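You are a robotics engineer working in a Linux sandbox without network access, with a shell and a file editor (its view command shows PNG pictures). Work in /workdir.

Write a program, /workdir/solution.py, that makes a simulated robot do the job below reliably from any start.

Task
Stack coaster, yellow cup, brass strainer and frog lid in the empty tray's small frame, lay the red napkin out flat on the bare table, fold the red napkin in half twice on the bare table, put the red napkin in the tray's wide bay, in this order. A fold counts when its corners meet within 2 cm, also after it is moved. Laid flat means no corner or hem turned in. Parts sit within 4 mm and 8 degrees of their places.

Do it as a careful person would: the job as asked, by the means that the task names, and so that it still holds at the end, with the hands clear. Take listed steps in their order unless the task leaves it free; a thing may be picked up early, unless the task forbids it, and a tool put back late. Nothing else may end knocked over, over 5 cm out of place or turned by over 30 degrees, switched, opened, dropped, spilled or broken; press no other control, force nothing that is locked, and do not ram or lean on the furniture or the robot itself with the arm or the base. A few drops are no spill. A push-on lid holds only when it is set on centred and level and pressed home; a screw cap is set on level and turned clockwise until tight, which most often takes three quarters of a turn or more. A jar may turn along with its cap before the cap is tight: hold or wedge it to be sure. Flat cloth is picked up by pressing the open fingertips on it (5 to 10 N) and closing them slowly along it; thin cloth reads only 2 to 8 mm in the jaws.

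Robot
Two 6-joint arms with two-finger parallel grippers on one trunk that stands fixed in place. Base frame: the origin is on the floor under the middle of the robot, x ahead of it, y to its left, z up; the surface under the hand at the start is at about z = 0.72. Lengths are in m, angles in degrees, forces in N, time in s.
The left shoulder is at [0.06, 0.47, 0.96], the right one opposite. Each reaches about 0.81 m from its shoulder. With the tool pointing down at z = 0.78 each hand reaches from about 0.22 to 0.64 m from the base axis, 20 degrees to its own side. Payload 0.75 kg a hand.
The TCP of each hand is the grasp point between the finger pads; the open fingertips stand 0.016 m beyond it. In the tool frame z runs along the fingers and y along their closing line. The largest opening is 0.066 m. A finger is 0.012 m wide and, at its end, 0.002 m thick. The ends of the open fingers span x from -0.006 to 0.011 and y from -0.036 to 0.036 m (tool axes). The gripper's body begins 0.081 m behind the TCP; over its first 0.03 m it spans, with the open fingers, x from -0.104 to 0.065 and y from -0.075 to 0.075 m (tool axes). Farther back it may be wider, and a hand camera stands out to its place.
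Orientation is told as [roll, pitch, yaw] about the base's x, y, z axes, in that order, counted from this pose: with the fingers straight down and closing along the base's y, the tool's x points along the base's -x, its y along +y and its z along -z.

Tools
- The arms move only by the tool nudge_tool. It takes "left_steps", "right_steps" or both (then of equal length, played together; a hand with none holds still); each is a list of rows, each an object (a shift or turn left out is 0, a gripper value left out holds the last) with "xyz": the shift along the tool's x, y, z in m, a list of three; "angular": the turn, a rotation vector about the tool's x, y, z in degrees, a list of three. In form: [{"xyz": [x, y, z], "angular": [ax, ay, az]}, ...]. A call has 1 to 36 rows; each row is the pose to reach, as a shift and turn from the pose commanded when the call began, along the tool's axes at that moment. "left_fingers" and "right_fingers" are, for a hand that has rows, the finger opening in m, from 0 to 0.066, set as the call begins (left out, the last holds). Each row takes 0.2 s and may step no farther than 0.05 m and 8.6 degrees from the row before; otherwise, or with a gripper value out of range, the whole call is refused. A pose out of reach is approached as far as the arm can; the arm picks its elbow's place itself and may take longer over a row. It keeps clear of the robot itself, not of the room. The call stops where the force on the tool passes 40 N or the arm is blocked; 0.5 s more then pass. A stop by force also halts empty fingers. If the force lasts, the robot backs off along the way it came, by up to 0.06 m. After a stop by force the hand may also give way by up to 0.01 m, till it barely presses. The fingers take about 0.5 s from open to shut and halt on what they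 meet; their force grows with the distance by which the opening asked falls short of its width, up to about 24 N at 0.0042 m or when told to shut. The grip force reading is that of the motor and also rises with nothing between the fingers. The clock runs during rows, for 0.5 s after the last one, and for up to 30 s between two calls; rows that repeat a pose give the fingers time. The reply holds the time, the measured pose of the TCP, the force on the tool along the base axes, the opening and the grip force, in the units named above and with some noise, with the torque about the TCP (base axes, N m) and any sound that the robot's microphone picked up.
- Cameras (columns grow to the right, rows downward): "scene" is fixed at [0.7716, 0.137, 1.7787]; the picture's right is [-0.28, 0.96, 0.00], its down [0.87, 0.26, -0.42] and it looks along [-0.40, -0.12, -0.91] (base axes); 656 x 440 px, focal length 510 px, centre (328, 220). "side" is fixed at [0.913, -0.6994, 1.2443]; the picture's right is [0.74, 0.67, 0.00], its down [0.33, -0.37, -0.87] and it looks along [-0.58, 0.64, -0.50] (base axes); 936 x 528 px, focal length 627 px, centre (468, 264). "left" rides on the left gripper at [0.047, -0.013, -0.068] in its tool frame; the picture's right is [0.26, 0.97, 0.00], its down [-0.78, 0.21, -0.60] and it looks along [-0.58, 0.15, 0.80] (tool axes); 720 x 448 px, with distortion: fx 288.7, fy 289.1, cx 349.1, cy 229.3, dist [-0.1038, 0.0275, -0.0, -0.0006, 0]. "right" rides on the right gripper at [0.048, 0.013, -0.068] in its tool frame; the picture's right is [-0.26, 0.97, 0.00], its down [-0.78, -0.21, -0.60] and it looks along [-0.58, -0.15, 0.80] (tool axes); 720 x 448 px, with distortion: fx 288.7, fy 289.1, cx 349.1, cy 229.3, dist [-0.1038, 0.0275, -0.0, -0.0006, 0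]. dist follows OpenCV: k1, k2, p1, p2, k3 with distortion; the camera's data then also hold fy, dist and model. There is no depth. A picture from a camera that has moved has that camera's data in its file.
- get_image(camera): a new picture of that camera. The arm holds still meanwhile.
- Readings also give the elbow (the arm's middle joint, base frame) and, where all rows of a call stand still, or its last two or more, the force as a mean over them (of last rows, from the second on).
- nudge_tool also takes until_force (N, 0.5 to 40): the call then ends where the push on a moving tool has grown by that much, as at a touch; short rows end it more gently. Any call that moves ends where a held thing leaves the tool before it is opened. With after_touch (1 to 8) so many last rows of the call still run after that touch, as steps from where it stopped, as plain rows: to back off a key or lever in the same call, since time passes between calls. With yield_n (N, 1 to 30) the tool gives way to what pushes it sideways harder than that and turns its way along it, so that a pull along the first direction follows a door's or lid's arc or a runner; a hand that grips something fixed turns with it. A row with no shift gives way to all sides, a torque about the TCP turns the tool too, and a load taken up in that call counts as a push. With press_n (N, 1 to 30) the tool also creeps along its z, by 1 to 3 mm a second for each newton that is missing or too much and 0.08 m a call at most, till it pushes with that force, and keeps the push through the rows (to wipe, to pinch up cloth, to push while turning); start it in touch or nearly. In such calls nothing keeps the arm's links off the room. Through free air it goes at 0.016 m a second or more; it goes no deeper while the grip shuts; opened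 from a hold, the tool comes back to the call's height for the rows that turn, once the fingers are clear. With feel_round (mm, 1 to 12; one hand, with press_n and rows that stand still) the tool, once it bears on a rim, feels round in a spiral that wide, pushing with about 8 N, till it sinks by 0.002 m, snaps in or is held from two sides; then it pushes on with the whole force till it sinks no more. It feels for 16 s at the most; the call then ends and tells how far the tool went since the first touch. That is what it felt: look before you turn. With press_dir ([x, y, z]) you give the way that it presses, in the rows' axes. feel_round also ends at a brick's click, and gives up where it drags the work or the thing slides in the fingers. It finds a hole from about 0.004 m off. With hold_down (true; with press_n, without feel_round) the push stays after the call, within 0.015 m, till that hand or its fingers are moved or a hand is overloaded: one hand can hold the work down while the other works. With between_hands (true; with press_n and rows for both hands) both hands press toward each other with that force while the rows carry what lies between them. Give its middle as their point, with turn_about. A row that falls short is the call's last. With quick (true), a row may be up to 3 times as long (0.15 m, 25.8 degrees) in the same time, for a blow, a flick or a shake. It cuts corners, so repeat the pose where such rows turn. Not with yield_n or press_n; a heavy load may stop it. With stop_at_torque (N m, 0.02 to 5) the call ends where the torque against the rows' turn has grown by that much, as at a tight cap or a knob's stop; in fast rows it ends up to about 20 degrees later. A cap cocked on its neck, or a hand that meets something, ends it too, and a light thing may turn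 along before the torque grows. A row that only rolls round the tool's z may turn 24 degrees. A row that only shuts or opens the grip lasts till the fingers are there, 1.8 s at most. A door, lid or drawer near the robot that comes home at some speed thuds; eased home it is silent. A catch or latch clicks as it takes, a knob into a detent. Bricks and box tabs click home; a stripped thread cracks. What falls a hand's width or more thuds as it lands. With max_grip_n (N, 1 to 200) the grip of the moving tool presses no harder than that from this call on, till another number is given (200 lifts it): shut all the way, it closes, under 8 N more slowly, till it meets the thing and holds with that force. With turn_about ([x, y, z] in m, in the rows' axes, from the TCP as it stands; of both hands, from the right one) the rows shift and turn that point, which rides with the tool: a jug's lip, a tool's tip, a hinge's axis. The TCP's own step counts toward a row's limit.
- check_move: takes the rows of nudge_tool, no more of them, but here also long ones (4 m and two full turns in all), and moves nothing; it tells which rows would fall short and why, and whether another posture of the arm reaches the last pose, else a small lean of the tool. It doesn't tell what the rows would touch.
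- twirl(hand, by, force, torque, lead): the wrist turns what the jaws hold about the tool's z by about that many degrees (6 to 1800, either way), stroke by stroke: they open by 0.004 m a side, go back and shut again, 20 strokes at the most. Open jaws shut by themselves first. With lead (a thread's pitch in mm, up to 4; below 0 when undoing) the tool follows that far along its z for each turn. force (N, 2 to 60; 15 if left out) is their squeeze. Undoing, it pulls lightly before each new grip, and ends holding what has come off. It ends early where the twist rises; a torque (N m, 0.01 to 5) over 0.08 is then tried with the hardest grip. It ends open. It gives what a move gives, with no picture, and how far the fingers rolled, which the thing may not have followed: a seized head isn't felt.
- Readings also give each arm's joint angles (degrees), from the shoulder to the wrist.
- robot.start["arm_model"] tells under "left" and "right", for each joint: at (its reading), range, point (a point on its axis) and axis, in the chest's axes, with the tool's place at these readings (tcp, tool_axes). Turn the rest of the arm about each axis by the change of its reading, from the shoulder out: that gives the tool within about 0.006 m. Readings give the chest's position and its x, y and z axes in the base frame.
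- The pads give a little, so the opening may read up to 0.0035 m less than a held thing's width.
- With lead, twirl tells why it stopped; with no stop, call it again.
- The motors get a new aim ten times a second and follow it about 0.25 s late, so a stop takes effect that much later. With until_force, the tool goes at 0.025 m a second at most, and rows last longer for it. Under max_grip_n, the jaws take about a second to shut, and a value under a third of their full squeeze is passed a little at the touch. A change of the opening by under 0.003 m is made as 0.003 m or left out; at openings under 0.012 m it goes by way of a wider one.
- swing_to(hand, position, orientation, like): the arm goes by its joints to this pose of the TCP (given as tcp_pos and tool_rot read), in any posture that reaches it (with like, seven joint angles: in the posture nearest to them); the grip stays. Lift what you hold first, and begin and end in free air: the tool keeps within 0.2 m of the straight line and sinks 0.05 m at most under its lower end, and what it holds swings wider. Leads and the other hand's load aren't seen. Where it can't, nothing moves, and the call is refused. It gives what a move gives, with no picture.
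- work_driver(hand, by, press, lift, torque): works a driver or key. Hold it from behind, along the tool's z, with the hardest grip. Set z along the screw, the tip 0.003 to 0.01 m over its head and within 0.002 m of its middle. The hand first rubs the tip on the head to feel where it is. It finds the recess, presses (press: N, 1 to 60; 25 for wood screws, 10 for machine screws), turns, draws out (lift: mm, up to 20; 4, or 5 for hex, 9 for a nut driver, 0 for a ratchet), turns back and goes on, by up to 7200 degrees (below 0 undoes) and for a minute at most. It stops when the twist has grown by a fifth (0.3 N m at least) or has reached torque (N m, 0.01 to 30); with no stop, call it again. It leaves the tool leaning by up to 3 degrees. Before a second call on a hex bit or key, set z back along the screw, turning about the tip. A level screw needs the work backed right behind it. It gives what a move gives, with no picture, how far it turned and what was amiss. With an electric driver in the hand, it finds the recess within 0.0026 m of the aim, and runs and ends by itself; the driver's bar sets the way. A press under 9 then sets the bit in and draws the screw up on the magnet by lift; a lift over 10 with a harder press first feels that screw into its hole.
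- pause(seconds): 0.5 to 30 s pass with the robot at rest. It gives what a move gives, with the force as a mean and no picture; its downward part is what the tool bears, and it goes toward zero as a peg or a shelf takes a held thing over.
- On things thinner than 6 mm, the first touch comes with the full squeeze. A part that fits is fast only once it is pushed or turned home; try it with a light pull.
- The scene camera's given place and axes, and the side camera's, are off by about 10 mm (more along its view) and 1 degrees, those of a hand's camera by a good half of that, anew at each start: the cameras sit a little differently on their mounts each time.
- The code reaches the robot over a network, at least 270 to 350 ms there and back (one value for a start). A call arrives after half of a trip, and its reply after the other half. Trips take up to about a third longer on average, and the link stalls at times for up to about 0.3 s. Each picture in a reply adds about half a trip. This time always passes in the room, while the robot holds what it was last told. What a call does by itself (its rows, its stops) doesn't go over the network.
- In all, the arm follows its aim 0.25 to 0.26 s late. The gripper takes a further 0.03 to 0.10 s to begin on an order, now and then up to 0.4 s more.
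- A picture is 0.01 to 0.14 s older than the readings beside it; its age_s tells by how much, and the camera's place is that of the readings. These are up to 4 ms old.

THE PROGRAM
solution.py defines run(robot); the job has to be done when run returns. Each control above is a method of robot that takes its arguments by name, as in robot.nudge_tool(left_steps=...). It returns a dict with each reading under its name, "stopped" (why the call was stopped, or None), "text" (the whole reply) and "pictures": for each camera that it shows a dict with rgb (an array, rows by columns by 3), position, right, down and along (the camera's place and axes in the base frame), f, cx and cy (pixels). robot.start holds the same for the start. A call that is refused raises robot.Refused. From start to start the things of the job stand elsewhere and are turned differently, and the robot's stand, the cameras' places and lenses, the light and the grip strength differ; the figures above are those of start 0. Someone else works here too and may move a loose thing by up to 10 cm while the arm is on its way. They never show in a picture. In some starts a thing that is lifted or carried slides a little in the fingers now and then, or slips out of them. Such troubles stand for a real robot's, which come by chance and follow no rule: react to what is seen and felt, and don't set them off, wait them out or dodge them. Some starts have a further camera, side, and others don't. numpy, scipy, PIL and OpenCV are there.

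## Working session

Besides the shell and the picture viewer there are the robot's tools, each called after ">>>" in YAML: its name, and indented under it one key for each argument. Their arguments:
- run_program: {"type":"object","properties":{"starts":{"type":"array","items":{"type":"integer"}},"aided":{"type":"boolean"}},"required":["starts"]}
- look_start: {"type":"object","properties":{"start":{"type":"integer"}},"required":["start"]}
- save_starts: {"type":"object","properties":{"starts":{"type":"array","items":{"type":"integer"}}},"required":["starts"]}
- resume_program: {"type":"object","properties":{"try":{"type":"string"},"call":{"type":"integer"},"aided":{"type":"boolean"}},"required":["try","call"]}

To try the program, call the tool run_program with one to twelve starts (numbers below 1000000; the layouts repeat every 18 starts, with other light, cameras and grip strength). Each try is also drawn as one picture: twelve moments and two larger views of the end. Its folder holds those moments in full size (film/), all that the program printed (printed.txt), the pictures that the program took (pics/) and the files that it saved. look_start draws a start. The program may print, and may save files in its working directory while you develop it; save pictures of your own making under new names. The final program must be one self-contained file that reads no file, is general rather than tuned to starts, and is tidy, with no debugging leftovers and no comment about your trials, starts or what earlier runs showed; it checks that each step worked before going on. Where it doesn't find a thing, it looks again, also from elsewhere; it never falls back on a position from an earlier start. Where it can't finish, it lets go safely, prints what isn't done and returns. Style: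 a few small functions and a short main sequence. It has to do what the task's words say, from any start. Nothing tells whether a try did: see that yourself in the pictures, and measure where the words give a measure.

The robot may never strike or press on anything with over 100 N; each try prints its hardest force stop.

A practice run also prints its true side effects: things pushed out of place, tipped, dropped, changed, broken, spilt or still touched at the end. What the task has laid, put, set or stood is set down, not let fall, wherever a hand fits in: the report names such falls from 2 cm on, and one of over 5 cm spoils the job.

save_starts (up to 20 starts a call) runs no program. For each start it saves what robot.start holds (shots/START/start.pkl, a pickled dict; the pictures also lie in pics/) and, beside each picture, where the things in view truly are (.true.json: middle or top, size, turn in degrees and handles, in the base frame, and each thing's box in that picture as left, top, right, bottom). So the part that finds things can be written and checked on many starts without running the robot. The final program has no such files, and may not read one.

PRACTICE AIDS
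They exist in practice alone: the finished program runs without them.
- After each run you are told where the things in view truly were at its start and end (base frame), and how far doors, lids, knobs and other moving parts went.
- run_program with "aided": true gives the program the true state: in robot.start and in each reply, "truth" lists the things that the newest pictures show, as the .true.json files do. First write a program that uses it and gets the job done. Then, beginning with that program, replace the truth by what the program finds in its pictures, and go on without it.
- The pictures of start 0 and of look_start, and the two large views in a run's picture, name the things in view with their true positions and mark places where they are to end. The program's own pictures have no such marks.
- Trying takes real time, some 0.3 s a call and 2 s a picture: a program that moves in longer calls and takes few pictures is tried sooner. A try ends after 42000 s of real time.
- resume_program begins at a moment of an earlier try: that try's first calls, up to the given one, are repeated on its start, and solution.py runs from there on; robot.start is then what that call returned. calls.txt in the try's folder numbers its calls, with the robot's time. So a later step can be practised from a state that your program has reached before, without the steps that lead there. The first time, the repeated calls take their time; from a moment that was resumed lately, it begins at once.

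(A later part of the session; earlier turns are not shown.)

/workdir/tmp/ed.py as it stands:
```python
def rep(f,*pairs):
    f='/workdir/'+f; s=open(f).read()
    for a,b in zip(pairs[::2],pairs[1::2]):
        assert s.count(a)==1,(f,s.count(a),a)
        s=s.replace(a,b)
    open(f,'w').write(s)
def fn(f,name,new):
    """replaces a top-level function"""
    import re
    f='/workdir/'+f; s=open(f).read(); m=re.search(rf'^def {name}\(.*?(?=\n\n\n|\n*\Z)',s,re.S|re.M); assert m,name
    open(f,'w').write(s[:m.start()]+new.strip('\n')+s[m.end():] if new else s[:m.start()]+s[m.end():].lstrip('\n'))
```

>>> run_program:
  starts: [90,91,92,111,97,99,101,102,103,105,106,107]
  aided: true

```text
start 90: the program ran to its end; ended at 661 s after 365 calls; force stops 0; side effects: none; picture: runs/204_start90/film.png
truly, at the start (base frame, m): wooden coaster middle [0.597, 0.286, 0.728], turned 164.0 degrees; yellow guest cup middle [0.587, 0.156, 0.745], turned 103.0 degrees; brass strainer middle [0.428, 0.124, 0.736], turned 94.0 degrees; frog lid middle [0.366, 0.035, 0.737], turned -45.0 degrees; red napkin middle [0.399, -0.296, 0.738], its own corners [[0.318, -0.228, 0.749], [0.323, -0.365, 0.748], [0.481, -0.365, 0.725], [0.466, -0.215, 0.73]], 31% lying open; bare table top [0.493, 0.04, 0.72], turned -90.0 degrees; tray's wide bay top [0.385, 0.364, 0.726], turned -90.0 degrees; bamboo dish middle [0.401, -0.297, 0.731], turned -86.0 degrees; purple-banded tea cup middle [0.665, 0.535, 0.876], turned 171.0 degrees; wood-grain tea cup middle [0.711, 0.613, 0.87], turned 170.0 degrees
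truly, at the end (base frame, m): wooden coaster middle [0.385, 0.226, 0.734], turned -90.0 degrees; yellow guest cup middle [0.385, 0.226, 0.765], turned 77.0 degrees; brass strainer middle [0.385, 0.226, 0.784], turned 98.0 degrees; frog lid middle [0.386, 0.226, 0.811], turned 37.0 degrees; red napkin middle [0.397, 0.367, 0.731], its own corners [[0.465, 0.299, 0.727], [0.419, 0.296, 0.731], [0.413, 0.293, 0.734], [0.446, 0.307, 0.73]], 23% lying open; bare table top [0.493, 0.04, 0.72], turned -90.0 degrees; tray's wide bay top [0.385, 0.364, 0.726], turned -90.0 degrees; guest tray middle [0.386, 0.32, 0.728], turned -90.0 degrees; bamboo dish middle [0.402, -0.297, 0.731], turned -86.0 degrees
truly, parts that move: tea scale tare button slides from 0 (shut) to 2 (open) mm: -0 at the start, -0 to -0 on the way, -0 at the end

start 91: the program ran to its end; ended at 968 s after 549 calls; force stops 0; side effects: none; picture: runs/204_start91/film.png
truly, at the start (base frame, m): wooden coaster middle [0.575, 0.3, 0.728], turned -81.0 degrees; yellow guest cup middle [0.564, 0.192, 0.745], turned -87.0 degrees; brass strainer middle [0.48, 0.098, 0.736], turned -136.0 degrees; frog lid middle [0.374, 0.106, 0.737], turned -177.0 degrees; red napkin middle [0.407, -0.265, 0.738], its own corners [[0.317, -0.209, 0.749], [0.343, -0.345, 0.748], [0.499, -0.321, 0.725], [0.462, -0.175, 0.73]], 31% lying open; bare table top [0.493, 0.04, 0.72], turned -90.0 degrees; tray's wide bay top [0.385, 0.364, 0.726], turned -90.0 degrees; bamboo dish middle [0.41, -0.265, 0.731], turned -77.0 degrees; guest tray middle [0.385, 0.32, 0.728], turned -90.0 degrees
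truly, at the end (base frame, m): wooden coaster middle [0.384, 0.226, 0.734], turned 90.0 degrees; yellow guest cup middle [0.385, 0.227, 0.765], turned -94.0 degrees; brass strainer middle [0.386, 0.226, 0.784], turned -131.0 degrees; frog lid middle [0.385, 0.225, 0.811], turned -113.0 degrees; red napkin middle [0.344, 0.386, 0.739], its own corners [[0.442, 0.293, 0.727], [0.269, 0.344, 0.721], [0.233, 0.412, 0.726], [0.426, 0.305, 0.729]], 31% lying open; bare table top [0.493, 0.04, 0.72], turned -90.0 degrees; tray's wide bay top [0.385, 0.364, 0.726], turned -90.0 degrees; guest tray middle [0.385, 0.32, 0.728], turned -90.0 degrees; bamboo dish middle [0.408, -0.268, 0.731], turned -76.0 degrees

start 92: the program ran to its end; ended at 832 s after 443 calls; force stops 0; side effects: guest napkin is still touched; picture: runs/204_start92/film.png
truly, at the start (base frame, m): wooden coaster middle [0.743, 0.305, 0.728], turned 52.0 degrees; yellow guest cup middle [0.667, 0.168, 0.745], turned 4.0 degrees; brass strainer middle [0.491, 0.064, 0.736], turned -88.0 degrees; frog lid middle [0.484, 0.175, 0.737], turned -159.0 degrees; red napkin middle [0.527, -0.272, 0.738], its own corners [[0.443, -0.208, 0.749], [0.455, -0.345, 0.748], [0.613, -0.337, 0.725], [0.591, -0.188, 0.73]], 31% lying open; bare table top [0.593, 0.09, 0.72], turned -90.0 degrees; tray's wide bay top [0.485, 0.414, 0.726], turned -90.0 degrees; guest tray middle [0.485, 0.37, 0.728], turned -90.0 degrees
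truly, at the end (base frame, m): wooden coaster middle [0.484, 0.275, 0.734], turned 90.0 degrees; yellow guest cup middle [0.483, 0.276, 0.765], turned -34.0 degrees; brass strainer middle [0.483, 0.276, 0.784], turned -69.0 degrees; frog lid middle [0.484, 0.276, 0.811], turned 162.0 degrees; red napkin middle [0.387, 0.014, 0.724], its own corners [[0.428, 0.17, 0.721], [0.448, -0.106, 0.726], [0.44, -0.118, 0.759], [0.463, 0.137, 0.723]], 48% lying open; bare table top [0.593, 0.09, 0.72], turned -90.0 degrees; tray's wide bay top [0.485, 0.414, 0.726], turned -90.0 degrees; bamboo dish middle [0.53, -0.273, 0.731], turned -83.0 degrees

start 111: the program ran to its end; ended at 568 s after 293 calls; force stops 0; side effects: guest napkin is still touched; picture: runs/204_start111/film.png
truly, at the start (base frame, m): wooden coaster middle [0.629, 0.334, 0.728], turned -34.0 degrees; yellow guest cup middle [0.627, 0.224, 0.745], turned -83.0 degrees; brass strainer middle [0.566, 0.04, 0.736], turned 46.0 degrees; frog lid middle [0.452, 0.105, 0.737], turned -124.0 degrees; red napkin middle [0.468, -0.21, 0.738], its own corners [[0.384, -0.147, 0.749], [0.396, -0.284, 0.748], [0.555, -0.275, 0.725], [0.531, -0.126, 0.73]], 31% lying open; bare table top [0.543, 0.09, 0.72], turned -90.0 degrees; tray's wide bay top [0.435, 0.414, 0.726], turned -90.0 degrees; guest tray middle [0.435, 0.37, 0.728], turned -90.0 degrees; bamboo dish middle [0.471, -0.211, 0.731], turned -82.0 degrees; spare wooden slat middle [0.741, 0.435, 0.886], turned -90.0 degrees; white tea cup middle [0.752, 0.508, 0.872], turned 145.0 degrees
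truly, at the end (base frame, m): wooden coaster middle [0.433, 0.275, 0.734], turned 90.0 degrees; yellow guest cup middle [0.434, 0.276, 0.765], turned -117.0 degrees; brass strainer middle [0.435, 0.276, 0.784], turned 0.0 degrees; frog lid middle [0.434, 0.276, 0.811], turned -86.0 degrees; red napkin middle [0.376, 0.064, 0.728], its own corners [[0.428, 0.212, 0.721], [0.452, -0.051, 0.745], [0.444, -0.059, 0.76], [0.428, 0.194, 0.73]], 47% lying open; bare table top [0.543, 0.09, 0.72], turned -90.0 degrees; tray's wide bay top [0.435, 0.414, 0.726], turned -90.0 degrees; bamboo dish middle [0.471, -0.211, 0.731], turned -82.0 degrees; guest tray middle [0.435, 0.37, 0.728], turned -90.0 degrees; moss-glazed tasting cup middle [0.849, 0.019, 0.754], turned 150.0 degrees; black tasting cup middle [0.874, -0.08, 0.756], turned 125.0 degrees; wooden tea tray middle [0.865, 0.065, 0.73], turned -91.0 degrees
truly, parts that move: tea scale tare button slides from 0 (shut) to 2 (open) mm: -0 at the start, -0 to -0 on the way, -0 at the end

start 97: the program ran to its end; ended at 374 s after 188 calls; force stops 0; side effects: none; picture: runs/204_start97/film.png
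truly, at the start (base frame, m): wooden coaster middle [0.594, 0.277, 0.728], turned -64.0 degrees; yellow guest cup middle [0.617, 0.149, 0.745], turned 167.0 degrees; brass strainer middle [0.501, 0.061, 0.736], turned 85.0 degrees; frog lid middle [0.324, 0.02, 0.737], turned 76.0 degrees; red napkin middle [0.499, -0.266, 0.738], its own corners [[0.482, -0.162, 0.749], [0.396, -0.269, 0.748], [0.516, -0.373, 0.725], [0.603, -0.249, 0.73]], 31% lying open; bare table top [0.493, 0.04, 0.72], turned -90.0 degrees; tray's wide bay top [0.385, 0.364, 0.726], turned -90.0 degrees; guest tray middle [0.385, 0.32, 0.728], turned -90.0 degrees; bamboo dish middle [0.5, -0.269, 0.731], turned -127.0 degrees; spare wooden slat middle [0.691, 0.385, 0.886], turned -90.0 degrees
truly, at the end (base frame, m): wooden coaster middle [0.386, 0.225, 0.734], turned 90.0 degrees; yellow guest cup middle [0.385, 0.225, 0.765], turned 120.0 degrees; brass strainer middle [0.386, 0.226, 0.784], turned 90.0 degrees; frog lid middle [0.385, 0.226, 0.811], turned 122.0 degrees; red napkin middle [0.457, 0.015, 0.727], its own corners [[0.444, 0.196, 0.751], [0.418, -0.04, 0.721], [0.476, -0.165, 0.723], [0.572, -0.016, 0.728]], 64% lying open; bare table top [0.493, 0.04, 0.72], turned -90.0 degrees; tray's wide bay top [0.385, 0.364, 0.726], turned -90.0 degrees; guest tray middle [0.385, 0.32, 0.728], turned -90.0 degrees; bamboo dish middle [0.5, -0.269, 0.731], turned -127.0 degrees
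truly, parts that move: tea scale tare button slides from 0 (shut) to 2 (open) mm: -0 at the start, -0 to -0 on the way, -0 at the end

start 99: the program ran to its end; ended at 885 s after 459 calls; force stops 1, the hardest at 43 N; side effects: none; picture: runs/204_start99/film.png
truly, at the start (base frame, m): wooden coaster middle [0.688, 0.188, 0.728], turned -2.0 degrees; yellow guest cup middle [0.61, -0.067, 0.745], turned -25.0 degrees; brass strainer middle [0.486, -0.085, 0.736], turned -78.0 degrees; frog lid middle [0.357, -0.051, 0.737], turned 148.0 degrees; red napkin middle [0.455, -0.385, 0.738], its own corners [[0.391, -0.301, 0.749], [0.366, -0.436, 0.748], [0.521, -0.471, 0.725], [0.539, -0.322, 0.73]], 32% lying open; bare table top [0.493, -0.06, 0.72], turned -90.0 degrees; tray's wide bay top [0.385, 0.264, 0.726], turned -90.0 degrees; bamboo dish middle [0.458, -0.387, 0.731], turned -98.0 degrees; purple-banded tea cup middle [0.665, 0.435, 0.876], turned 171.0 degrees; wood-grain tea cup middle [0.711, 0.513, 0.87], turned 170.0 degrees; loop-handled frog bowl middle [0.711, 0.583, 0.835], turned -167.0 degrees; koi mug middle [0.752, 0.474, 0.896], turned 145.0 degrees
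truly, at the end (base frame, m): wooden coaster middle [0.384, 0.127, 0.734], turned 90.0 degrees; yellow guest cup middle [0.383, 0.126, 0.765], turned 12.0 degrees; brass strainer middle [0.385, 0.126, 0.784], turned -102.0 degrees; frog lid middle [0.386, 0.126, 0.811], turned 88.0 degrees; red napkin middle [0.477, -0.044, 0.723], its own corners [[0.326, 0.08, 0.732], [0.419, -0.139, 0.721], [0.627, -0.164, 0.726], [0.583, 0.105, 0.721]], 92% lying open; bare table top [0.493, -0.06, 0.72], turned -90.0 degrees; tray's wide bay top [0.385, 0.264, 0.726], turned -90.0 degrees; guest tray middle [0.385, 0.22, 0.728], turned -90.0 degrees; bamboo dish middle [0.458, -0.387, 0.731], turned -98.0 degrees
truly, parts that move: tea scale tare button slides from 0 (shut) to 2 (open) mm: -0 at the start, -0 to -0 on the way, -0 at the end

start 101: the program ran to its end; ended at 690 s after 343 calls; force stops 0; side effects: none; picture: runs/204_start101/film.png
truly, at the start (base frame, m): wooden coaster middle [0.56, 0.356, 0.728], turned -164.0 degrees; yellow guest cup middle [0.623, 0.19, 0.745], turned 65.0 degrees; brass strainer middle [0.452, 0.204, 0.736], turned 111.0 degrees; frog lid middle [0.376, 0.208, 0.737], turned -87.0 degrees; red napkin middle [0.473, -0.171, 0.738], its own corners [[0.427, -0.076, 0.749], [0.376, -0.204, 0.748], [0.52, -0.268, 0.725], [0.568, -0.125, 0.73]], 31% lying open; bare table top [0.493, 0.14, 0.72], turned -90.0 degrees; tray's wide bay top [0.385, 0.464, 0.726], turned -90.0 degrees; guest tray middle [0.385, 0.42, 0.728], turned -90.0 degrees; spare wooden slat middle [0.692, 0.485, 0.886], turned -90.0 degrees; white tea cup middle [0.702, 0.558, 0.872], turned 145.0 degrees; purple-banded tea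 cup middle [0.665, 0.635, 0.876], turned 171.0 degrees; bamboo dish middle [0.475, -0.173, 0.731], turned -110.0 degrees; two-frog rock figurine middle [0.781, 0.522, 0.823], turned -90.0 degrees; wide white-rimmed tea cup middle [0.76, 0.582, 0.838], turned -176.0 degrees; frog tomato figurine middle [0.775, 0.596, 0.873], turned -143.0 degrees; rose-glazed tea cup middle [0.73, 0.636, 0.837], turned -135.0 degrees
truly, at the end (base frame, m): wooden coaster middle [0.385, 0.325, 0.734], turned -89.0 degrees; yellow guest cup middle [0.385, 0.324, 0.765], turned 28.0 degrees; brass strainer middle [0.385, 0.324, 0.784], turned 121.0 degrees; frog lid middle [0.384, 0.324, 0.811], turned -63.0 degrees; red napkin middle [0.452, 0.002, 0.726], its own corners [[0.562, 0.151, 0.742], [0.364, -0.004, 0.721], [0.347, -0.138, 0.722], [0.587, -0.111, 0.721]], 71% lying open; bare table top [0.493, 0.14, 0.72], turned -90.0 degrees; tray's wide bay top [0.385, 0.464, 0.726], turned -90.0 degrees; bamboo dish middle [0.483, -0.177, 0.731], turned -110.0 degrees; guest tray middle [0.385, 0.42, 0.728], turned -90.0 degrees; box lid middle [0.62, -0.43, 0.806], turned -85.0 degrees; gift box middle [0.62, -0.43, 0.768], turned -85.0 degrees

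start 102: the program ran to its end; ended at 351 s after 178 calls; force stops 0; side effects: none; picture: runs/204_start102/film.png
truly, at the start (base frame, m): wooden coaster middle [0.642, 0.348, 0.728], turned 148.0 degrees; yellow guest cup middle [0.649, 0.216, 0.745], turned 34.0 degrees; brass strainer middle [0.412, 0.226, 0.736], turned 47.0 degrees; frog lid middle [0.557, 0.168, 0.737], turned 86.0 degrees; red napkin middle [0.606, -0.19, 0.738], its own corners [[0.508, -0.15, 0.749], [0.556, -0.28, 0.748], [0.706, -0.231, 0.725], [0.646, -0.093, 0.73]], 32% lying open; bare table top [0.593, 0.14, 0.72], turned -90.0 degrees; tray's wide bay top [0.485, 0.464, 0.726], turned -90.0 degrees; bamboo dish middle [0.609, -0.19, 0.731], turned -68.0 degrees
truly, at the end (base frame, m): wooden coaster middle [0.485, 0.325, 0.734], turned -89.0 degrees; yellow guest cup middle [0.484, 0.324, 0.765], turned 69.0 degrees; brass strainer middle [0.486, 0.325, 0.784], turned 61.0 degrees; frog lid middle [0.486, 0.324, 0.811], turned 109.0 degrees; red napkin middle [0.517, 0.144, 0.729], its own corners [[0.461, 0.177, 0.723], [0.377, 0.065, 0.721], [0.585, 0.008, 0.721], [0.576, 0.192, 0.723]], 50% lying open; bare table top [0.593, 0.14, 0.72], turned -90.0 degrees; tray's wide bay top [0.485, 0.464, 0.726], turned -90.0 degrees

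start 103: the program ran to its end; ended at 840 s after 472 calls; force stops 0; side effects: none; picture: runs/204_start103/film.png
truly, at the start (base frame, m): wooden coaster middle [0.427, 0.164, 0.728], turned 154.0 degrees; yellow guest cup middle [0.625, 0.213, 0.745], turned 80.0 degrees; brass strainer middle [0.518, 0.205, 0.736], turned 169.0 degrees; frog lid middle [0.614, 0.353, 0.737], turned -107.0 degrees; red napkin middle [0.493, -0.187, 0.738], its own corners [[0.414, -0.117, 0.749], [0.416, -0.255, 0.748], [0.574, -0.259, 0.725], [0.563, -0.109, 0.73]], 31% lying open; bare table top [0.493, 0.14, 0.72], turned -90.0 degrees; tray's wide bay top [0.385, 0.464, 0.726], turned -90.0 degrees; guest tray middle [0.385, 0.42, 0.728], turned -90.0 degrees; bamboo dish middle [0.496, -0.188, 0.731], turned -87.0 degrees; spare wooden slat middle [0.692, 0.485, 0.886], turned -90.0 degrees; white tea cup middle [0.702, 0.558, 0.872], turned 145.0 degrees; white-rimmed tasting cup middle [0.795, 0.253, 0.754], turned -160.0 degrees
truly, at the end (base frame, m): wooden coaster middle [0.387, 0.328, 0.734], turned -91.0 degrees; yellow guest cup middle [0.387, 0.327, 0.765], turned 38.0 degrees; brass strainer middle [0.387, 0.327, 0.784], turned 169.0 degrees; frog lid middle [0.387, 0.326, 0.811], turned -67.0 degrees; red napkin middle [0.371, 0.464, 0.735], its own corners [[0.456, 0.399, 0.727], [0.429, 0.413, 0.732], [0.454, 0.429, 0.733], [0.431, 0.405, 0.728]], 25% lying open; bare table top [0.493, 0.14, 0.72], turned -90.0 degrees; tray's wide bay top [0.386, 0.467, 0.726], turned -90.0 degrees; guest tray middle [0.386, 0.423, 0.728], turned -90.0 degrees; bamboo dish middle [0.496, -0.189, 0.731], turned -87.0 degrees
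truly, parts that move: tea scale tare button slides from 0 (shut) to 2 (open) mm: -0 at the start, -0 to -0 on the way, -0 at the end

start 105: the program ran to its end; ended at 599 s after 318 calls; force stops 0; side effects: none; picture: runs/204_start105/film.png
truly, at the start (base frame, m): wooden coaster middle [0.642, 0.342, 0.728], turned 5.0 degrees; yellow guest cup middle [0.613, 0.081, 0.745], turned -7.0 degrees; brass strainer middle [0.472, 0.174, 0.736], turned 147.0 degrees; frog lid middle [0.515, 0.046, 0.737], turned 133.0 degrees; red napkin middle [0.484, -0.222, 0.738], its own corners [[0.42, -0.137, 0.749], [0.394, -0.273, 0.748], [0.549, -0.308, 0.725], [0.568, -0.159, 0.73]], 31% lying open; bare table top [0.543, 0.09, 0.72], turned -90.0 degrees; tray's wide bay top [0.435, 0.414, 0.726], turned -90.0 degrees; guest tray middle [0.435, 0.37, 0.728], turned -90.0 degrees; bamboo dish middle [0.486, -0.223, 0.731], turned -99.0 degrees; spare wooden slat middle [0.742, 0.435, 0.886], turned -90.0 degrees
truly, at the end (base frame, m): wooden coaster middle [0.434, 0.276, 0.734], turned 91.0 degrees; yellow guest cup middle [0.434, 0.275, 0.765], turned 41.0 degrees; brass strainer middle [0.435, 0.276, 0.784], turned 155.0 degrees; frog lid middle [0.434, 0.277, 0.811], turned 170.0 degrees; red napkin middle [0.451, 0.022, 0.724], its own corners [[0.346, 0.177, 0.728], [0.309, -0.091, 0.721], [0.568, -0.124, 0.724], [0.565, 0.151, 0.725]], 88% lying open; bare table top [0.543, 0.09, 0.72], turned -90.0 degrees; tray's wide bay top [0.435, 0.414, 0.726], turned -90.0 degrees; guest tray middle [0.435, 0.37, 0.728], turned -90.0 degrees; bamboo dish middle [0.486, -0.223, 0.731], turned -99.0 degrees
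truly, parts that move: tea scale tare button slides from 0 (shut) to 2 (open) mm: -0 at the start, -0 to -0 on the way, -0 at the end

start 106: the program ran to its end; ended at 792 s after 423 calls; force stops 0; side effects: none; picture: runs/204_start106/film.png
truly, at the start (base frame, m): wooden coaster middle [0.504, 0.226, 0.728], turned 80.0 degrees; yellow guest cup middle [0.518, -0.031, 0.745], turned -127.0 degrees; brass strainer middle [0.461, 0.059, 0.736], turned -8.0 degrees; frog lid middle [0.292, 0.017, 0.737], turned 68.0 degrees; red napkin middle [0.444, -0.344, 0.738], its own corners [[0.369, -0.27, 0.749], [0.364, -0.408, 0.748], [0.522, -0.419, 0.725], [0.518, -0.268, 0.73]], 31% lying open; bare table top [0.443, -0.01, 0.72], turned -90.0 degrees; tray's wide bay top [0.335, 0.314, 0.726], turned -90.0 degrees; guest tray middle [0.335, 0.27, 0.728], turned -90.0 degrees; bamboo dish middle [0.447, -0.345, 0.731], turned -90.0 degrees; spare wooden slat middle [0.641, 0.335, 0.886], turned -90.0 degrees
truly, at the end (base frame, m): wooden coaster middle [0.335, 0.176, 0.734], turned 90.0 degrees; yellow guest cup middle [0.335, 0.175, 0.765], turned -175.0 degrees; brass strainer middle [0.333, 0.174, 0.784], turned -5.0 degrees; frog lid middle [0.333, 0.175, 0.811], turned 165.0 degrees; red napkin middle [0.29, 0.359, 0.74], its own corners [[0.247, 0.282, 0.732], [0.284, 0.363, 0.727], [0.376, 0.244, 0.73], [0.199, 0.384, 0.736]], 27% lying open; bare table top [0.443, -0.01, 0.72], turned -90.0 degrees; tray's wide bay top [0.335, 0.314, 0.726], turned -90.0 degrees; guest tray middle [0.335, 0.27, 0.728], turned -90.0 degrees; bamboo dish middle [0.447, -0.345, 0.731], turned -90.0 degrees
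truly, parts that move: tea scale tare button slides from 0 (shut) to 2 (open) mm: -0 at the start, -0 to -0 on the way, -0 at the end

start 107: the program ran to its end; ended at 837 s after 413 calls; force stops 0; side effects: none; picture: runs/204_start107/film.png
truly, at the start (base frame, m): wooden coaster middle [0.534, 0.303, 0.728], turned 107.0 degrees; yellow guest cup middle [0.534, 0.176, 0.745], turned 163.0 degrees; brass strainer middle [0.458, 0.067, 0.736], turned 55.0 degrees; frog lid middle [0.287, 0.162, 0.737], turned -83.0 degrees; red napkin middle [0.323, -0.311, 0.738], its own corners [[0.264, -0.223, 0.749], [0.231, -0.357, 0.748], [0.383, -0.4, 0.725], [0.41, -0.252, 0.73]], 31% lying open; bare table top [0.443, 0.09, 0.72], turned -90.0 degrees; tray's wide bay top [0.335, 0.414, 0.726], turned -90.0 degrees; guest tray middle [0.335, 0.37, 0.728], turned -90.0 degrees; bamboo dish middle [0.326, -0.312, 0.731], turned -102.0 degrees; spare wooden slat middle [0.641, 0.435, 0.886], turned -90.0 degrees
truly, at the end (base frame, m): wooden coaster middle [0.335, 0.276, 0.734], turned 90.0 degrees; yellow guest cup middle [0.334, 0.275, 0.765], turned 159.0 degrees; brass strainer middle [0.333, 0.274, 0.784], turned 70.0 degrees; frog lid middle [0.334, 0.275, 0.811], turned -34.0 degrees; red napkin middle [0.4, -0.001, 0.725], its own corners [[0.543, 0.131, 0.737], [0.278, 0.132, 0.721], [0.264, -0.123, 0.722], [0.497, -0.116, 0.738]], 87% lying open; bare table top [0.443, 0.09, 0.72], turned -90.0 degrees; tray's wide bay top [0.335, 0.414, 0.726], turned -90.0 degrees; bamboo dish middle [0.326, -0.312, 0.731], turned -102.0 degrees; guest tray middle [0.335, 0.37, 0.728], turned -90.0 degrees
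truly, parts that move: tea scale tare button slides from 0 (shut) to 2 (open) mm: -0 at the start, -0 to -0 on the way, -0 at the end
```

```bash
cd /workdir; for s in 90 91 92 111 97 99 101 102 103 105 106 107; do echo "== $s"; grep ^RES runs/204_start$s/dev.txt | sed -n '/heap/,/RES laid/p' | grep -E "hem|tug|sweep|spread|Trouble|Error|laid|STRAIN|close None" | sed -E "s/RES +//; s/array|\.,|\.\]|[][()',]/ /g; s/hd[^ ]* t[^ ]*//g; s/ +/ /g" | head -15 | cut -c1-90; done
```

```text
== 90
hem None 94 164 6 11 153 -96 222 85 
sweep True r 0.0018 3 4 0 15 1 -16 
tug -65
hem 0 6 1 6 176 126 -21 -52 174 -218 247 -17 
sweep True l 0.0019 1 -7 0 8 2 -19 r 0.0016 0 3 -1 17 2 -4 
spread 259 268 274 259 376 373 0.94 0.749 
laid 0 1 2 3 265 264 275 274 384 378 16 6 5 6 0.96 0.736 
== 91
hem None 71 123 -4 -12 159 -104 238 92 
sweep True r 0.0019 4 4 -2 18 3 -8 
tug -65
hem 0 5 1 7 138 124 -26 -83 179 -233 307 -14 
sweep True l 0.0014 4 -1 -1 9 -1 -13 r 0.0017 0 -2 -3 18 1 -5 
spread 261 271 276 264 384 374 0.94 0.748 
laid 0 1 2 3 265 267 276 276 388 378 15 5 3 3 0.96 0.735 
== 92
hem None 81 154 2 29 166 -94 215 112 
sweep True r 0.0016 5 2 -2 13 3 -26 
tug -65
hem 0 6 1 6 160 136 -6 -67 198 -217 249 -6 
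sweep True l 0.002 6 -1 -1 0 -1 -23 r 0.0018 3 5 -3 18 1 -7 
spread 253 262 273 252 368 367 0.92 0.755 
laid 0 1 2 3 259 255 275 273 378 371 23 2 8 3 0.92 0.743 
== 111
hem None 74 119 15 -11 145 -103 208 70 
sweep True r 0.002 7 0 -3 18 0 -24 
tug -65
hem 0 4 1 5 125 117 8 -130 160 -242 248 -77 
sweep True l 0.0022 1 -3 -3 7 -3 -17 r 0.0017 6 1 -3 21 3 -6 
spread 265 268 271 257 382 369 0.9 0.743 
laid 0 1 2 3 262 262 269 271 383 369 16 3 7 3 0.92 0.736 
== 97
hem None 118 92 114 -62 169 -105 225 47 
sweep True r 0.0015 2 1 -2 11 0 -12 
tug -65
hem None 173 94 142 -128 195 -248 276 -107 
sweep True l 0.0019 -2 -5 -1 21 2 -11 
tug 130
hem None 158 182 132 -54 190 -179 286 -30 
hem None 158 182 132 -54 190 -179 286 -30 
hem None 158 182 132 -54 190 -179 286 -30 
hem None 158 182 132 -54 190 -179 286 -30 
hem None 158 182 132 -54 190 -179 286 -30 
hem None 158 182 132 -54 190 -179 286 -30 
hem None 158 182 132 -54 190 -179 286 -30 
hem None 158 182 132 -54 190 -179 286 -30 
hem None 158 182 132 -54 190 -179 286 -30 
== 99
hem None 114 169 47 4 105 -79 187 106 
sweep True r 0.0022 0 4 -3 19 0 -9 
tug -65
hem 0 6 1 47 145 116 31 -113 65 -225 193 -32 
sweep True l 0.0018 4 2 -2 16 3 -18 r 0.0022 -1 -1 -3 -28 -14 4 
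spread 260 20 228 265 256 211 0.6 0.751 
spread 248 25 225 264 259 241 0.61 0.746 
hem False -17 138 38 -111 61 -116 232 29 
sweep True l 0.0022 8 1 -2 15 -1 -12 
tug 130
hem None -37 193 66 -57 70 -142 203 89 
sweep True r 0.002 3 1 -3 
tug -130
hem None -38 61 52 -150 76 -232 145 31 
sweep False l 0.0 1 -2 3 25 17 -14 
== 101
hem None 161 80 47 -7 168 -95 227 77 
sweep True r 0.0018 4 3 -3 12 -4 -27 
tug -65
hem None 152 10 101 -160 200 -244 288 -5 
sweep True l 0.0047 8 -2 2 30 -2 -21 
tug 130
hem None 143 191 55 45 141 -70 244 128 
sweep True l 0.0016 1 0 0 18 1 -3 
tug 50
hem 1 51 2 6 143 208 101 48 231 -58 381 171 
sweep True l 0.0023 -1 0 0 -21 -24 6 r 0.0021 -8 13 -1 5 1 -23 
spread 218 163 235 253 324 281 0.68 0.767 
spread 227 164 242 257 336 284 0.71 0.765 
hem False 195 140 31 -23 -34 -134 226 -112 
sweep True l 0.0021 3 -1 0 9 1 -25 
== 102
hem None 81 79 -3 -33 205 -90 196 94 
hem None 81 79 -3 -33 205 -90 196 94 
hem None 81 79 -3 -33 205 -90 196 94 
hem None 81 79 -3 -33 205 -90 196 94 
hem None 81 79 -3 -33 205 -90 196 94 
hem None 81 79 -3 -33 205 -90 196 94 
hem None 81 79 -3 -33 205 -90 196 94 
close None
tug 130
hem None 81 79 -3 -33 205 -90 196 94 
hem None 81 79 -3 -33 205 -90 196 94 
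hem None 81 79 -3 -33 205 -90 196 94 
hem None 81 79 -3 -33 205 -90 196 94 
hem None 81 79 -3 -33 205 -90 196 94 
hem None 81 79 -3 -33 205 -90 196 94 
== 103
hem None 114 92 16 18 197 -81 235 100 
sweep True r 0.0019 4 6 -1 22 -5 -16 
tug -65
hem None 136 1 32 -86 266 -215 259 14 
sweep True l 0.0046 3 0 -1 16 5 6 
tug 50
hem None 190 84 115 -15 374 -108 367 112 
sweep True r 0.0019 1 5 -2 20 5 -11 
tug -130
hem None 77 42 -16 -41 226 -164 310 96 
sweep True r 0.0019 4 4 -2 20 -5 -18 
tug -65
hem 0 3 1 2 127 71 35 -185 273 -275 355 -37 
sweep True l 0.0019 3 -3 -1 7 2 -18 r 0.0019 2 7 -2 18 -1 -8 
spread 261 266 273 259 378 371 0.91 0.748 
== 105
hem None 107 134 19 15 170 -93 221 105 
sweep True r 0.002 1 2 -2 10 -1 -26 
tug -65
hem 0 5 1 4 163 110 7 -69 211 -234 252 -28 
sweep True l 0.0017 8 2 -1 6 0 -14 r 0.0017 3 2 -2 20 -5 -4 
spread 251 255 274 261 384 351 0.92 0.744 
laid 0 1 2 3 268 265 266 275 391 368 11 1 5 5 0.94 0.733 
== 106
hem None 76 119 6 -4 180 -78 138 135 
sweep True r 0.0019 3 0 -1 14 -6 -8 
tug -65
hem 0 3 1 3 112 68 15 -71 248 -204 168 51 
sweep True l 0.0028 1 -3 -1 12 0 -13 -34 24 7 r 0.0012 5 7 -1 10 1 -1 
spread 265 273 275 263 384 377 0.96 0.738 
laid 0 1 2 3 268 269 275 275 387 382 9 4 4 3 0.96 0.735 
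== 107
hem None 103 156 2 -13 144 -120 181 66 
sweep True r 0.0019 5 3 -1 14 0 -21 
tug -65
hem 1 2 2 9 152 90 -24 -71 184 -251 200 -47 
sweep True l 0.0019 3 -4 -1 11 -3 -19 r 0.0019 4 6 -2 23 -3 -1 
spread 260 266 215 244 379 312 0.82 0.75 
spread 261 267 245 257 385 342 0.88 0.745 
hem False 252 145 -22 131 -15 -137 233 -111 
sweep True l 0.0015 1 -6 -2 10 1 -9 
tug 130
hem None 190 206 -77 189 -81 -71 172 -50 
sweep True l 0.0022 2 -4 -2 9 2 -16 
tug 50
hem None 239 222 -21 226 -42 -30 208 -11 
sweep True r 0.0019 -7 8 1 13 -2 1 
```

```bash
cd /workdir && for s in 90 91 92 111 103 105 106; do echo "== $s"; grep ^RES runs/204_start$s/dev.txt | sed -n '/RES laid/,$p' | grep -E "RES +(pinch |F1|end|pinched|slide|taken|F2|room|STOW|Trouble|Error|STRAIN|state)" | sed -E "s/RES +//; s/, / /g; s/\] \[/|/g" | cut -c1-170; done
```

```text
== 90
state laid 223
pinch [1.8 6.4] hand [0 1] moved [12 -17 16 -14] now [-120 116 -123 122]
F1 True T-B left [-6 -12 11] right [3 -1 5]
state t1 255
end 1 [459 -92] 92 [[273 -7 1|261 -1 12|-3 -2 7|-2 1 2]]
pinched 0.0022 hd-88 t43>-38 [11 119 8] moved [[3 -9 -1|5 -11 0]]
slide hd-24 t59>97 [96 49 -36|-6 110 16|[-5 3 4|-2 5 1]]
slide hd-24 t59>97 [99 47 -34|24 111 4|[-5 5 5|-2 7 1]]
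slide hd1 t57>97 [82 50 -31|25 17 3|[3 -1 26|5 1 19]]
taken True [0.0018 0.0019|[-12 3 -32|-13 -1 -27]|26 17 113 17]
F2 True 3D 36 xy 22 [[-3 14 1|-10 0 2|8 -6 30|3 -8 22]]
state t2 307
room 3D 36 xy 22 [[-3 14 1|-10 0 2|8 -6 30|3 -8 22]|84 -327 14]
end -1 [465 4] -100 [[-5 2 1|10 6 2|13 -12 30|16 -8 22]]
pinched 0.0026 hd79 t36>27 [45 112 8] moved [[2 -17 0|3 -16 1|33 -12 -14|24 -16 -13]]
slide hd15 t58>-106 [83 53 -20|-8 116 19|[3 8 1|18 14 2|47 -3 7|40 1 2]]
slide hd16 t59>-105 [85 51 -18|24 117 5|[4 5 1|18 13 2|48 -2 7|41 1 2]]
slide hd-9 t57>-106 [69 59 -10|25 17 2|[8 7 14|20 15 9|49 2 20|42 3 13]]
taken True [0.003 0.0021|[-4 5 -21|2 4 -7|-10 3 13|-9 5 12]|26 17 118 32]
STOW 3D 52 xy 52 [[29 0 7|10 8 10|-23 -6 14|-17 -3 11]] box [-42 -66|79 74] (0.23 0.747)
== 91
state laid 299
pinch [7.9 4.1] hand [-1 0] moved [8 -15 17 -14] now [-124 118 -124 121]
F1 True T-B left [1 -9 4] right [6 -4 2]
state t1 339
end 1 [447 -110] 89 [[279 3 1|270 2 5|-2 -4 5|2 2 3]]
pinched 0.0019 hd-91 t43>-41 [6 114 4] moved [[4 -8 0|5 -9 0]]
slide hd-23 t54>107 [79 55 -26|-5 109 18|[-5 6 4|1 10 3]]
slide hd-23 t54>106 [80 52 -24|23 110 5|[-5 6 4|0 11 3]]
slide hd-2 t50>108 [63 59 -19|25 16 4|[6 4 33|12 7 28]]
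taken True [0.0019 0.0017|[26 8 -32|17 0 -28]|26 16 113 19]
end 1 [449 -112] 92 [[277 -2 1|268 -3 5|-5 -2 5|-1 0 3]]
pinched 0.0017 hd-88 t37>-35 [12 111 9] moved [[5 -11 0|5 -11 0]]
slide hd-19 t51>110 [70 55 -20|-7 111 18|[-1 3 6|2 5 3]]
slide hd-19 t51>112 [71 55 -18|24 112 5|[-2 3 5|2 5 2]]
slide hd1 t47>112 [56 61 -14|25 18 3|[6 0 28|11 1 24]]
taken True [0.0017 0.0019|[-7 1 -36|-8 0 -29]|27 18 111 19]
F2 True 3D 25 xy 25 [[-3 -1 1|1 -10 1|-3 14 1|5 -3 4]]
state t2 424
room 3D 25 xy 25 [[-3 -1 1|1 -10 1|-3 14 1|5 -3 4]|66 -308 2]
end -1 [451 24] -84 [[12 0 1|21 -2 1|-4 -2 1|14 -7 4]]
pinched 0.0038 hd-264 t37>24 [24 97 4] moved [[5 -10 0|4 -9 1|-1 1 1|-4 6 0]]
slide hd30 t55>-90 [101 38 -24|-5 91 17|[28 -1 1|37 -1 3|3 11 5|21 10 6]]
slide hd30 t55>-90 [99 37 -20|22 90 4|[27 -1 1|35 -2 3|0 12 6|19 11 6]]
slide hd7 t53>-90 [82 39 -19|24 17 4|[31 -6 3|39 -2 6|9 13 23|27 11 15]]
taken True [0.0017 0.0026|[-13 -3 -2|-13 -7 5|13 -5 -22|6 -3 -3]|26 17 93 35]
end -1 [447 20] -92 [[17 -21 1|27 -21 5|-4 -1 6|17 -9 4]]
pinched 0.006 hd88 t38>23 [31 92 3] moved [[2 -4 0|2 -4 0|1 -5 -1|-1 -1 0]]
slide hd22 t58>-109 [80 56 -12|-7 97 18|[29 1 1|38 4 5|6 21 3|26 22 4]]
slide hd22 t58>-109 [81 55 -9|24 96 6|[29 1 1|39 4 5|6 21 4|26 22 4]]
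slide hd-1 t55>-110 [65 62 -5|26 18 3|[33 -3 2|42 1 7|11 17 20|31 19 12]]
taken False [0.0 0.006|[-24 11 2|-20 2 7|2 21 -16|-1 10 3]] False
end -1 [472 -8] -107 [[-5 -1 1|5 1 5|-24 26 4|-3 19 5]]
pinched 0.0026 hd72 t36>-7 [16 117 7] moved [[0 1 0|0 2 0|-1 1 -1|-2 2 -1]]
slide hd9 t59>-112 [76 60 -19|-5 93 17|[18 1 1|26 7 4|-4 28 5|16 23 4]]
slide hd9 t58>-112 [78 58 -17|24 95 5|[17 2 1|25 9 4|-4 30 4|17 23 4]]
slide hd-16 t57>-113 [67 65 -15|25 18 2|[23 -3 9|31 5 11|2 24 23|21 19 16]]
taken True [0.0017 0.0024|[-7 -1 -10|1 -2 0|18 -3 -32|14 -18 -13]|26 18 96 33]
STOW 3D 240 xy 240 [[99 -46 7|83 -34 9|-110 73 6|-74 5 1]] box [-144 -71|63 70] (0.31 0.772)
Trouble the napkin has come unfolded
== 92
state laid 230
pinch [6.2 0.0] hand [2 1] moved [7 -14 -1 -14] now [-122 115 -142 119]
pinch [2.0 1.8] hand [2 3] moved [10 -15 14 -6] now [-120 115 -124 120]
pinch [6.2 5.6] hand [1 1] moved [16 -16 14 -15] now [-113 115 -121 111]
F1 False T-B left [36 -31 2] right [-9 -31 3]
state t1 359
end 1 [479 -100] 91 [[304 21 1|272 -14 3|-3 -3 6|28 -12 3]]
pinched 0.0 hd-89 t45>-29 [16 106 4] moved [[1 -3 0|1 -2 0]]
taken False [0.0 0.0658|[-2 -7 73|-10 19 91]] False
end 1 [456 -106] 85 [[306 26 1|275 -11 3|-2 -5 6|28 -11 2]]
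pinched 0.002 hd-95 t45>-36 [21 110 2] moved [[-6 9 0|-6 11 -1]]
slide hd-29 t55>91 [96 45 -35|-7 88 15|[-3 8 1|27 1 1]]
slide hd-29 t55>91 [97 43 -32|25 87 7|[-5 10 1|25 2 1]]
slide hd-6 t53>91 [82 44 -33|23 17 2|[2 1 24|26 -2 2]]
taken True [0.0016 0.0016|[-9 5 -35|-21 -9 -3]|25 17 93 17]
end 1 [447 -118] 86 [[304 20 1|272 -17 3|-3 -4 6|28 -13 2]]
pinched 0.0024 hd-94 t45>-34 [17 100 3] moved [[-8 6 -1|-8 6 0]]
slide hd-28 t55>92 [92 47 -35|-8 79 17|[-4 12 1|28 2 1]]
slide hd-28 t54>92 [94 45 -33|23 78 4|[-5 14 1|26 3 1]]
slide hd-5 t54>92 [83 46 -36|25 17 4|[7 1 28|27 -1 2]]
taken True [0.0018 0.0016|[-9 4 -32|-18 -11 -1]|27 17 87 14]
Trouble there is no room on the table for the napkin
== 111
state laid 211
pinch [1.9 1.9] hand [1 1] moved [8 -15 14 -27] now [-125 114 -126 101]
F1 True T-B left [-1 -17 9] right [-10 -15 2]
state t1 263
end 1 [436 -62] 90 [[288 -6 1|271 -5 10|-2 0 5|13 -10 3]]
pinched 0.0037 hd-89 t36>-36 [15 98 3] moved [[-1 -9 -1|1 -7 0]]
slide hd-21 t51>97 [85 44 -19|-8 97 16|[-6 17 1|10 7 1]]
slide hd-22 t50>97 [85 42 -15|24 100 4|[-6 20 1|10 10 2]]
slide hd-1 t49>97 [70 46 -15|26 17 3|[5 10 30|19 2 19]]
taken True [0.0024 0.002|[-3 4 -34|-13 0 -17]|27 17 101 20]
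Trouble there is no room on the table for the napkin
== 103
state laid 262
pinch [1.9 1.9] hand [0 2] moved [9 -13 19 -31] now [-121 121 -118 104]
F1 True T-B left [1 -23 5] right [-20 -20 -6]
state t1 295
end 1 [419 -31] 85 [[297 -5 1|274 -8 6|-1 -6 2|21 -24 8]]
pinched 0.0019 hd-95 t34>-33 [13 90 8] moved [[3 -15 1|4 -12 0]]
slide hd-27 t54>103 [84 45 -15|-7 104 17|[-1 14 1|23 -3 8]]
slide hd-27 t54>103 [83 44 -11|24 107 6|[-2 15 1|22 -3 8]]
slide hd-5 t51>105 [64 51 -7|25 17 3|[5 12 26|26 -3 20]]
taken True [0.0019 0.0019|[12 3 -32|-14 2 -16]|26 17 106 20]
F2 True 3D 41 xy 40 [[4 7 1|2 -17 4|-14 20 12|7 -11 5]]
state t2 347
room 3D 41 xy 40 [[4 7 1|2 -17 4|-14 20 12|7 -11 5]|59 -355 6]
end -1 [449 69] -97 [[-6 -2 1|18 -3 4|-17 17 12|12 -7 5]]
pinched 0.0023 hd83 t36>31 [33 103 11] moved [[3 -11 0|3 -8 -1|1 -14 -4|1 -4 3]]
slide hd19 t62>-113 [75 63 -27|-5 93 16|[9 -1 1|33 5 2|-4 21 6|23 8 8]]
slide hd20 t62>-113 [77 61 -25|25 95 6|[9 0 1|32 6 3|-4 22 6|23 9 8]]
slide hd-6 t58>-114 [65 65 -23|23 18 4|[12 -2 2|35 3 4|2 17 22|27 4 10]]
taken True [0.0015 0.0023|[-15 2 -16|-15 1 2|11 1 -23|-9 0 -3]|24 18 96 32]
end -1 [460 66] -104 [[-6 -2 1|17 1 3|-14 21 4|12 2 4]]
pinched 0.0023 hd75 t34>15 [34 113 7] moved [[1 -1 0|1 -1 0|0 -1 -1|-3 5 1]]
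slide hd12 t62>-121 [67 70 -23|-6 94 17|[11 0 1|33 5 3|2 24 1|24 12 5]]
slide hd12 t62>-120 [69 67 -23|24 93 5|[8 2 1|30 8 3|-2 27 1|21 15 5]]
slide hd-14 t58>-121 [60 72 -22|25 16 3|[14 -3 10|34 5 4|6 21 18|29 9 10]]
taken True [0.0015 0.0023|[-4 0 -16|-6 0 2|16 6 -20|0 0 -2]|26 16 96 34]
end -1 [452 64] -111 [[-5 -2 1|16 -1 2|-13 19 2|13 1 3]]
pinched 0.0023 hd68 t34>9 [29 105 8] moved [[2 -6 0|3 -6 0|3 -7 0|-2 4 2]]
slide hd5 t62>-127 [61 75 -22|-6 92 16|[10 0 1|30 6 2|0 23 1|24 15 4]]
slide hd5 t62>-127 [63 73 -20|24 92 6|[6 4 1|26 10 2|-5 26 1|20 19 4]]
slide hd-20 t58>-128 [56 78 -20|24 17 3|[12 -2 9|33 6 5|5 21 18|29 13 9]]
taken True [0.0015 0.0023|[-10 2 -19|-9 0 0|15 -4 -23|-1 0 -3]|25 17 94 34]
STOW 3D 33 xy 33 [[14 -12 7|-12 -6 8|12 18 13|-14 2 12]] box [-75 -73|70 74] (0.25 0.763)
Trouble the napkin has come unfolded
== 105
state laid 205
pinch [1.7 1.7] hand [2 0] moved [14 -14 9 -28] now [-123 117 -124 104]
pinch [2.0 1.7] hand [2 0] moved [30 -11 13 -27] now [-102 117 -120 103]
pinch [2.0 1.7] hand [0 0] moved [-3 -18 13 -25] now [-119 98 -119 104]
F1 False T-B left [219 -26 -3] right [259 -33 3]
state t1 315
Trouble F1
== 106
state laid 200
pinch [1.5 7.4] hand [1 1] moved [13 -16 15 -16] now [-121 118 -119 125]
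F1 True T-B left [-2 -7 7] right [6 -1 1]
state t1 236
end 1 [446 -202] 87 [[278 0 3|271 1 10|1 -7 5|2 -1 4]]
pinched 0.0019 hd-92 t46>-57 [6 112 6] moved [[7 -12 1|7 -12 1]]
slide hd-27 t54>93 [91 51 -39|-8 106 16|[-2 -2 5|-1 3 4]]
slide hd-26 t54>95 [93 50 -36|24 108 5|[-4 0 5|-3 5 4]]
slide hd-3 t53>93 [80 51 -37|24 17 0|[7 -2 30|8 0 25]]
taken True [0.0019 0.0019|[2 5 -34|-4 5 -30]|25 17 110 19]
F2 True 3D 53 xy 53 [[-17 13 3|-17 8 11|14 3 7|21 -24 3]]
state t2 288
room 3D 54 xy 54 [[-17 14 3|-17 8 10|13 3 5|21 -24 1]|147 -294 5]
end -1 [496 -31] -80 [[-18 21 3|-13 22 10|-2 -7 5|26 -11 1]]
pinched 0.0019 hd-261 t36>19 [20 127 2] moved [[7 -19 0|7 -19 0|10 -16 -1|7 -11 1]]
slide hd33 t55>-87 [93 32 -13|-7 129 16|[-2 22 3|3 24 10|20 -5 2|43 0 2]]
slide hd33 t54>-87 [87 30 -3|25 127 6|[-4 26 2|1 27 10|18 -2 3|42 3 2]]
slide hd10 t53>-85 [63 38 5|25 17 3|[7 21 25|8 26 23|22 -5 11|45 0 4]]
taken True [0.0015 0.0015|[4 31 -22|9 24 -22|-18 -1 -9|-19 0 14]|26 17 131 33]
end -1 [515 -42] -90 [[-23 22 3|-17 26 9|-3 -7 1|22 -8 1]]
pinched 0.0022 hd90 t41>16 [23 130 9] moved [[0 1 0|0 1 -1|0 1 0|-1 1 0]]
slide hd46 t55>-85 [93 33 -4|-8 108 17|[-4 24 1|0 30 6|17 -5 1|40 -5 1]]
slide hd47 t55>-85 [91 31 0|23 110 6|[-5 25 1|0 30 6|17 -5 1|40 -5 1]]
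slide hd-0 t57>-85 [75 36 -13|25 18 3|[6 17 22|7 26 22|20 -8 8|43 -6 2]]
taken True [0.0015 0.0022|[0 30 -22|8 23 -23|-22 0 -9|-23 -2 15]|26 18 109 34]
end -1 [514 -42] -95 [[-24 26 4|-19 33 7|-6 -4 1|18 -7 1]]
pinched 0.0022 hd86 t43>18 [29 137 7] moved [[2 -6 0|2 -6 0|3 -2 0|2 -1 0]]
slide hd21 t56>-89 [93 37 -24|-9 117 16|[4 18 1|7 26 5|22 -4 1|46 -5 1]]
slide hd21 t56>-89 [92 35 -20|24 116 5|[3 20 2|8 28 6|22 -2 1|46 -3 1]]
slide hd-4 t57>-88 [73 40 -14|23 17 2|[10 13 17|12 22 16|26 -7 4|50 -6 1]]
taken True [0.0015 0.0019|[6 -2 -22|14 -2 -19|-18 0 -4|-20 -3 20]|25 17 117 34]
STOW 3D 225 xy 225 [[-30 -36 12|-78 66 16|99 -74 10|7 45 7]] box [-136 -70|41 121] (0.27 0.771)
Trouble the napkin has come unfolded
```

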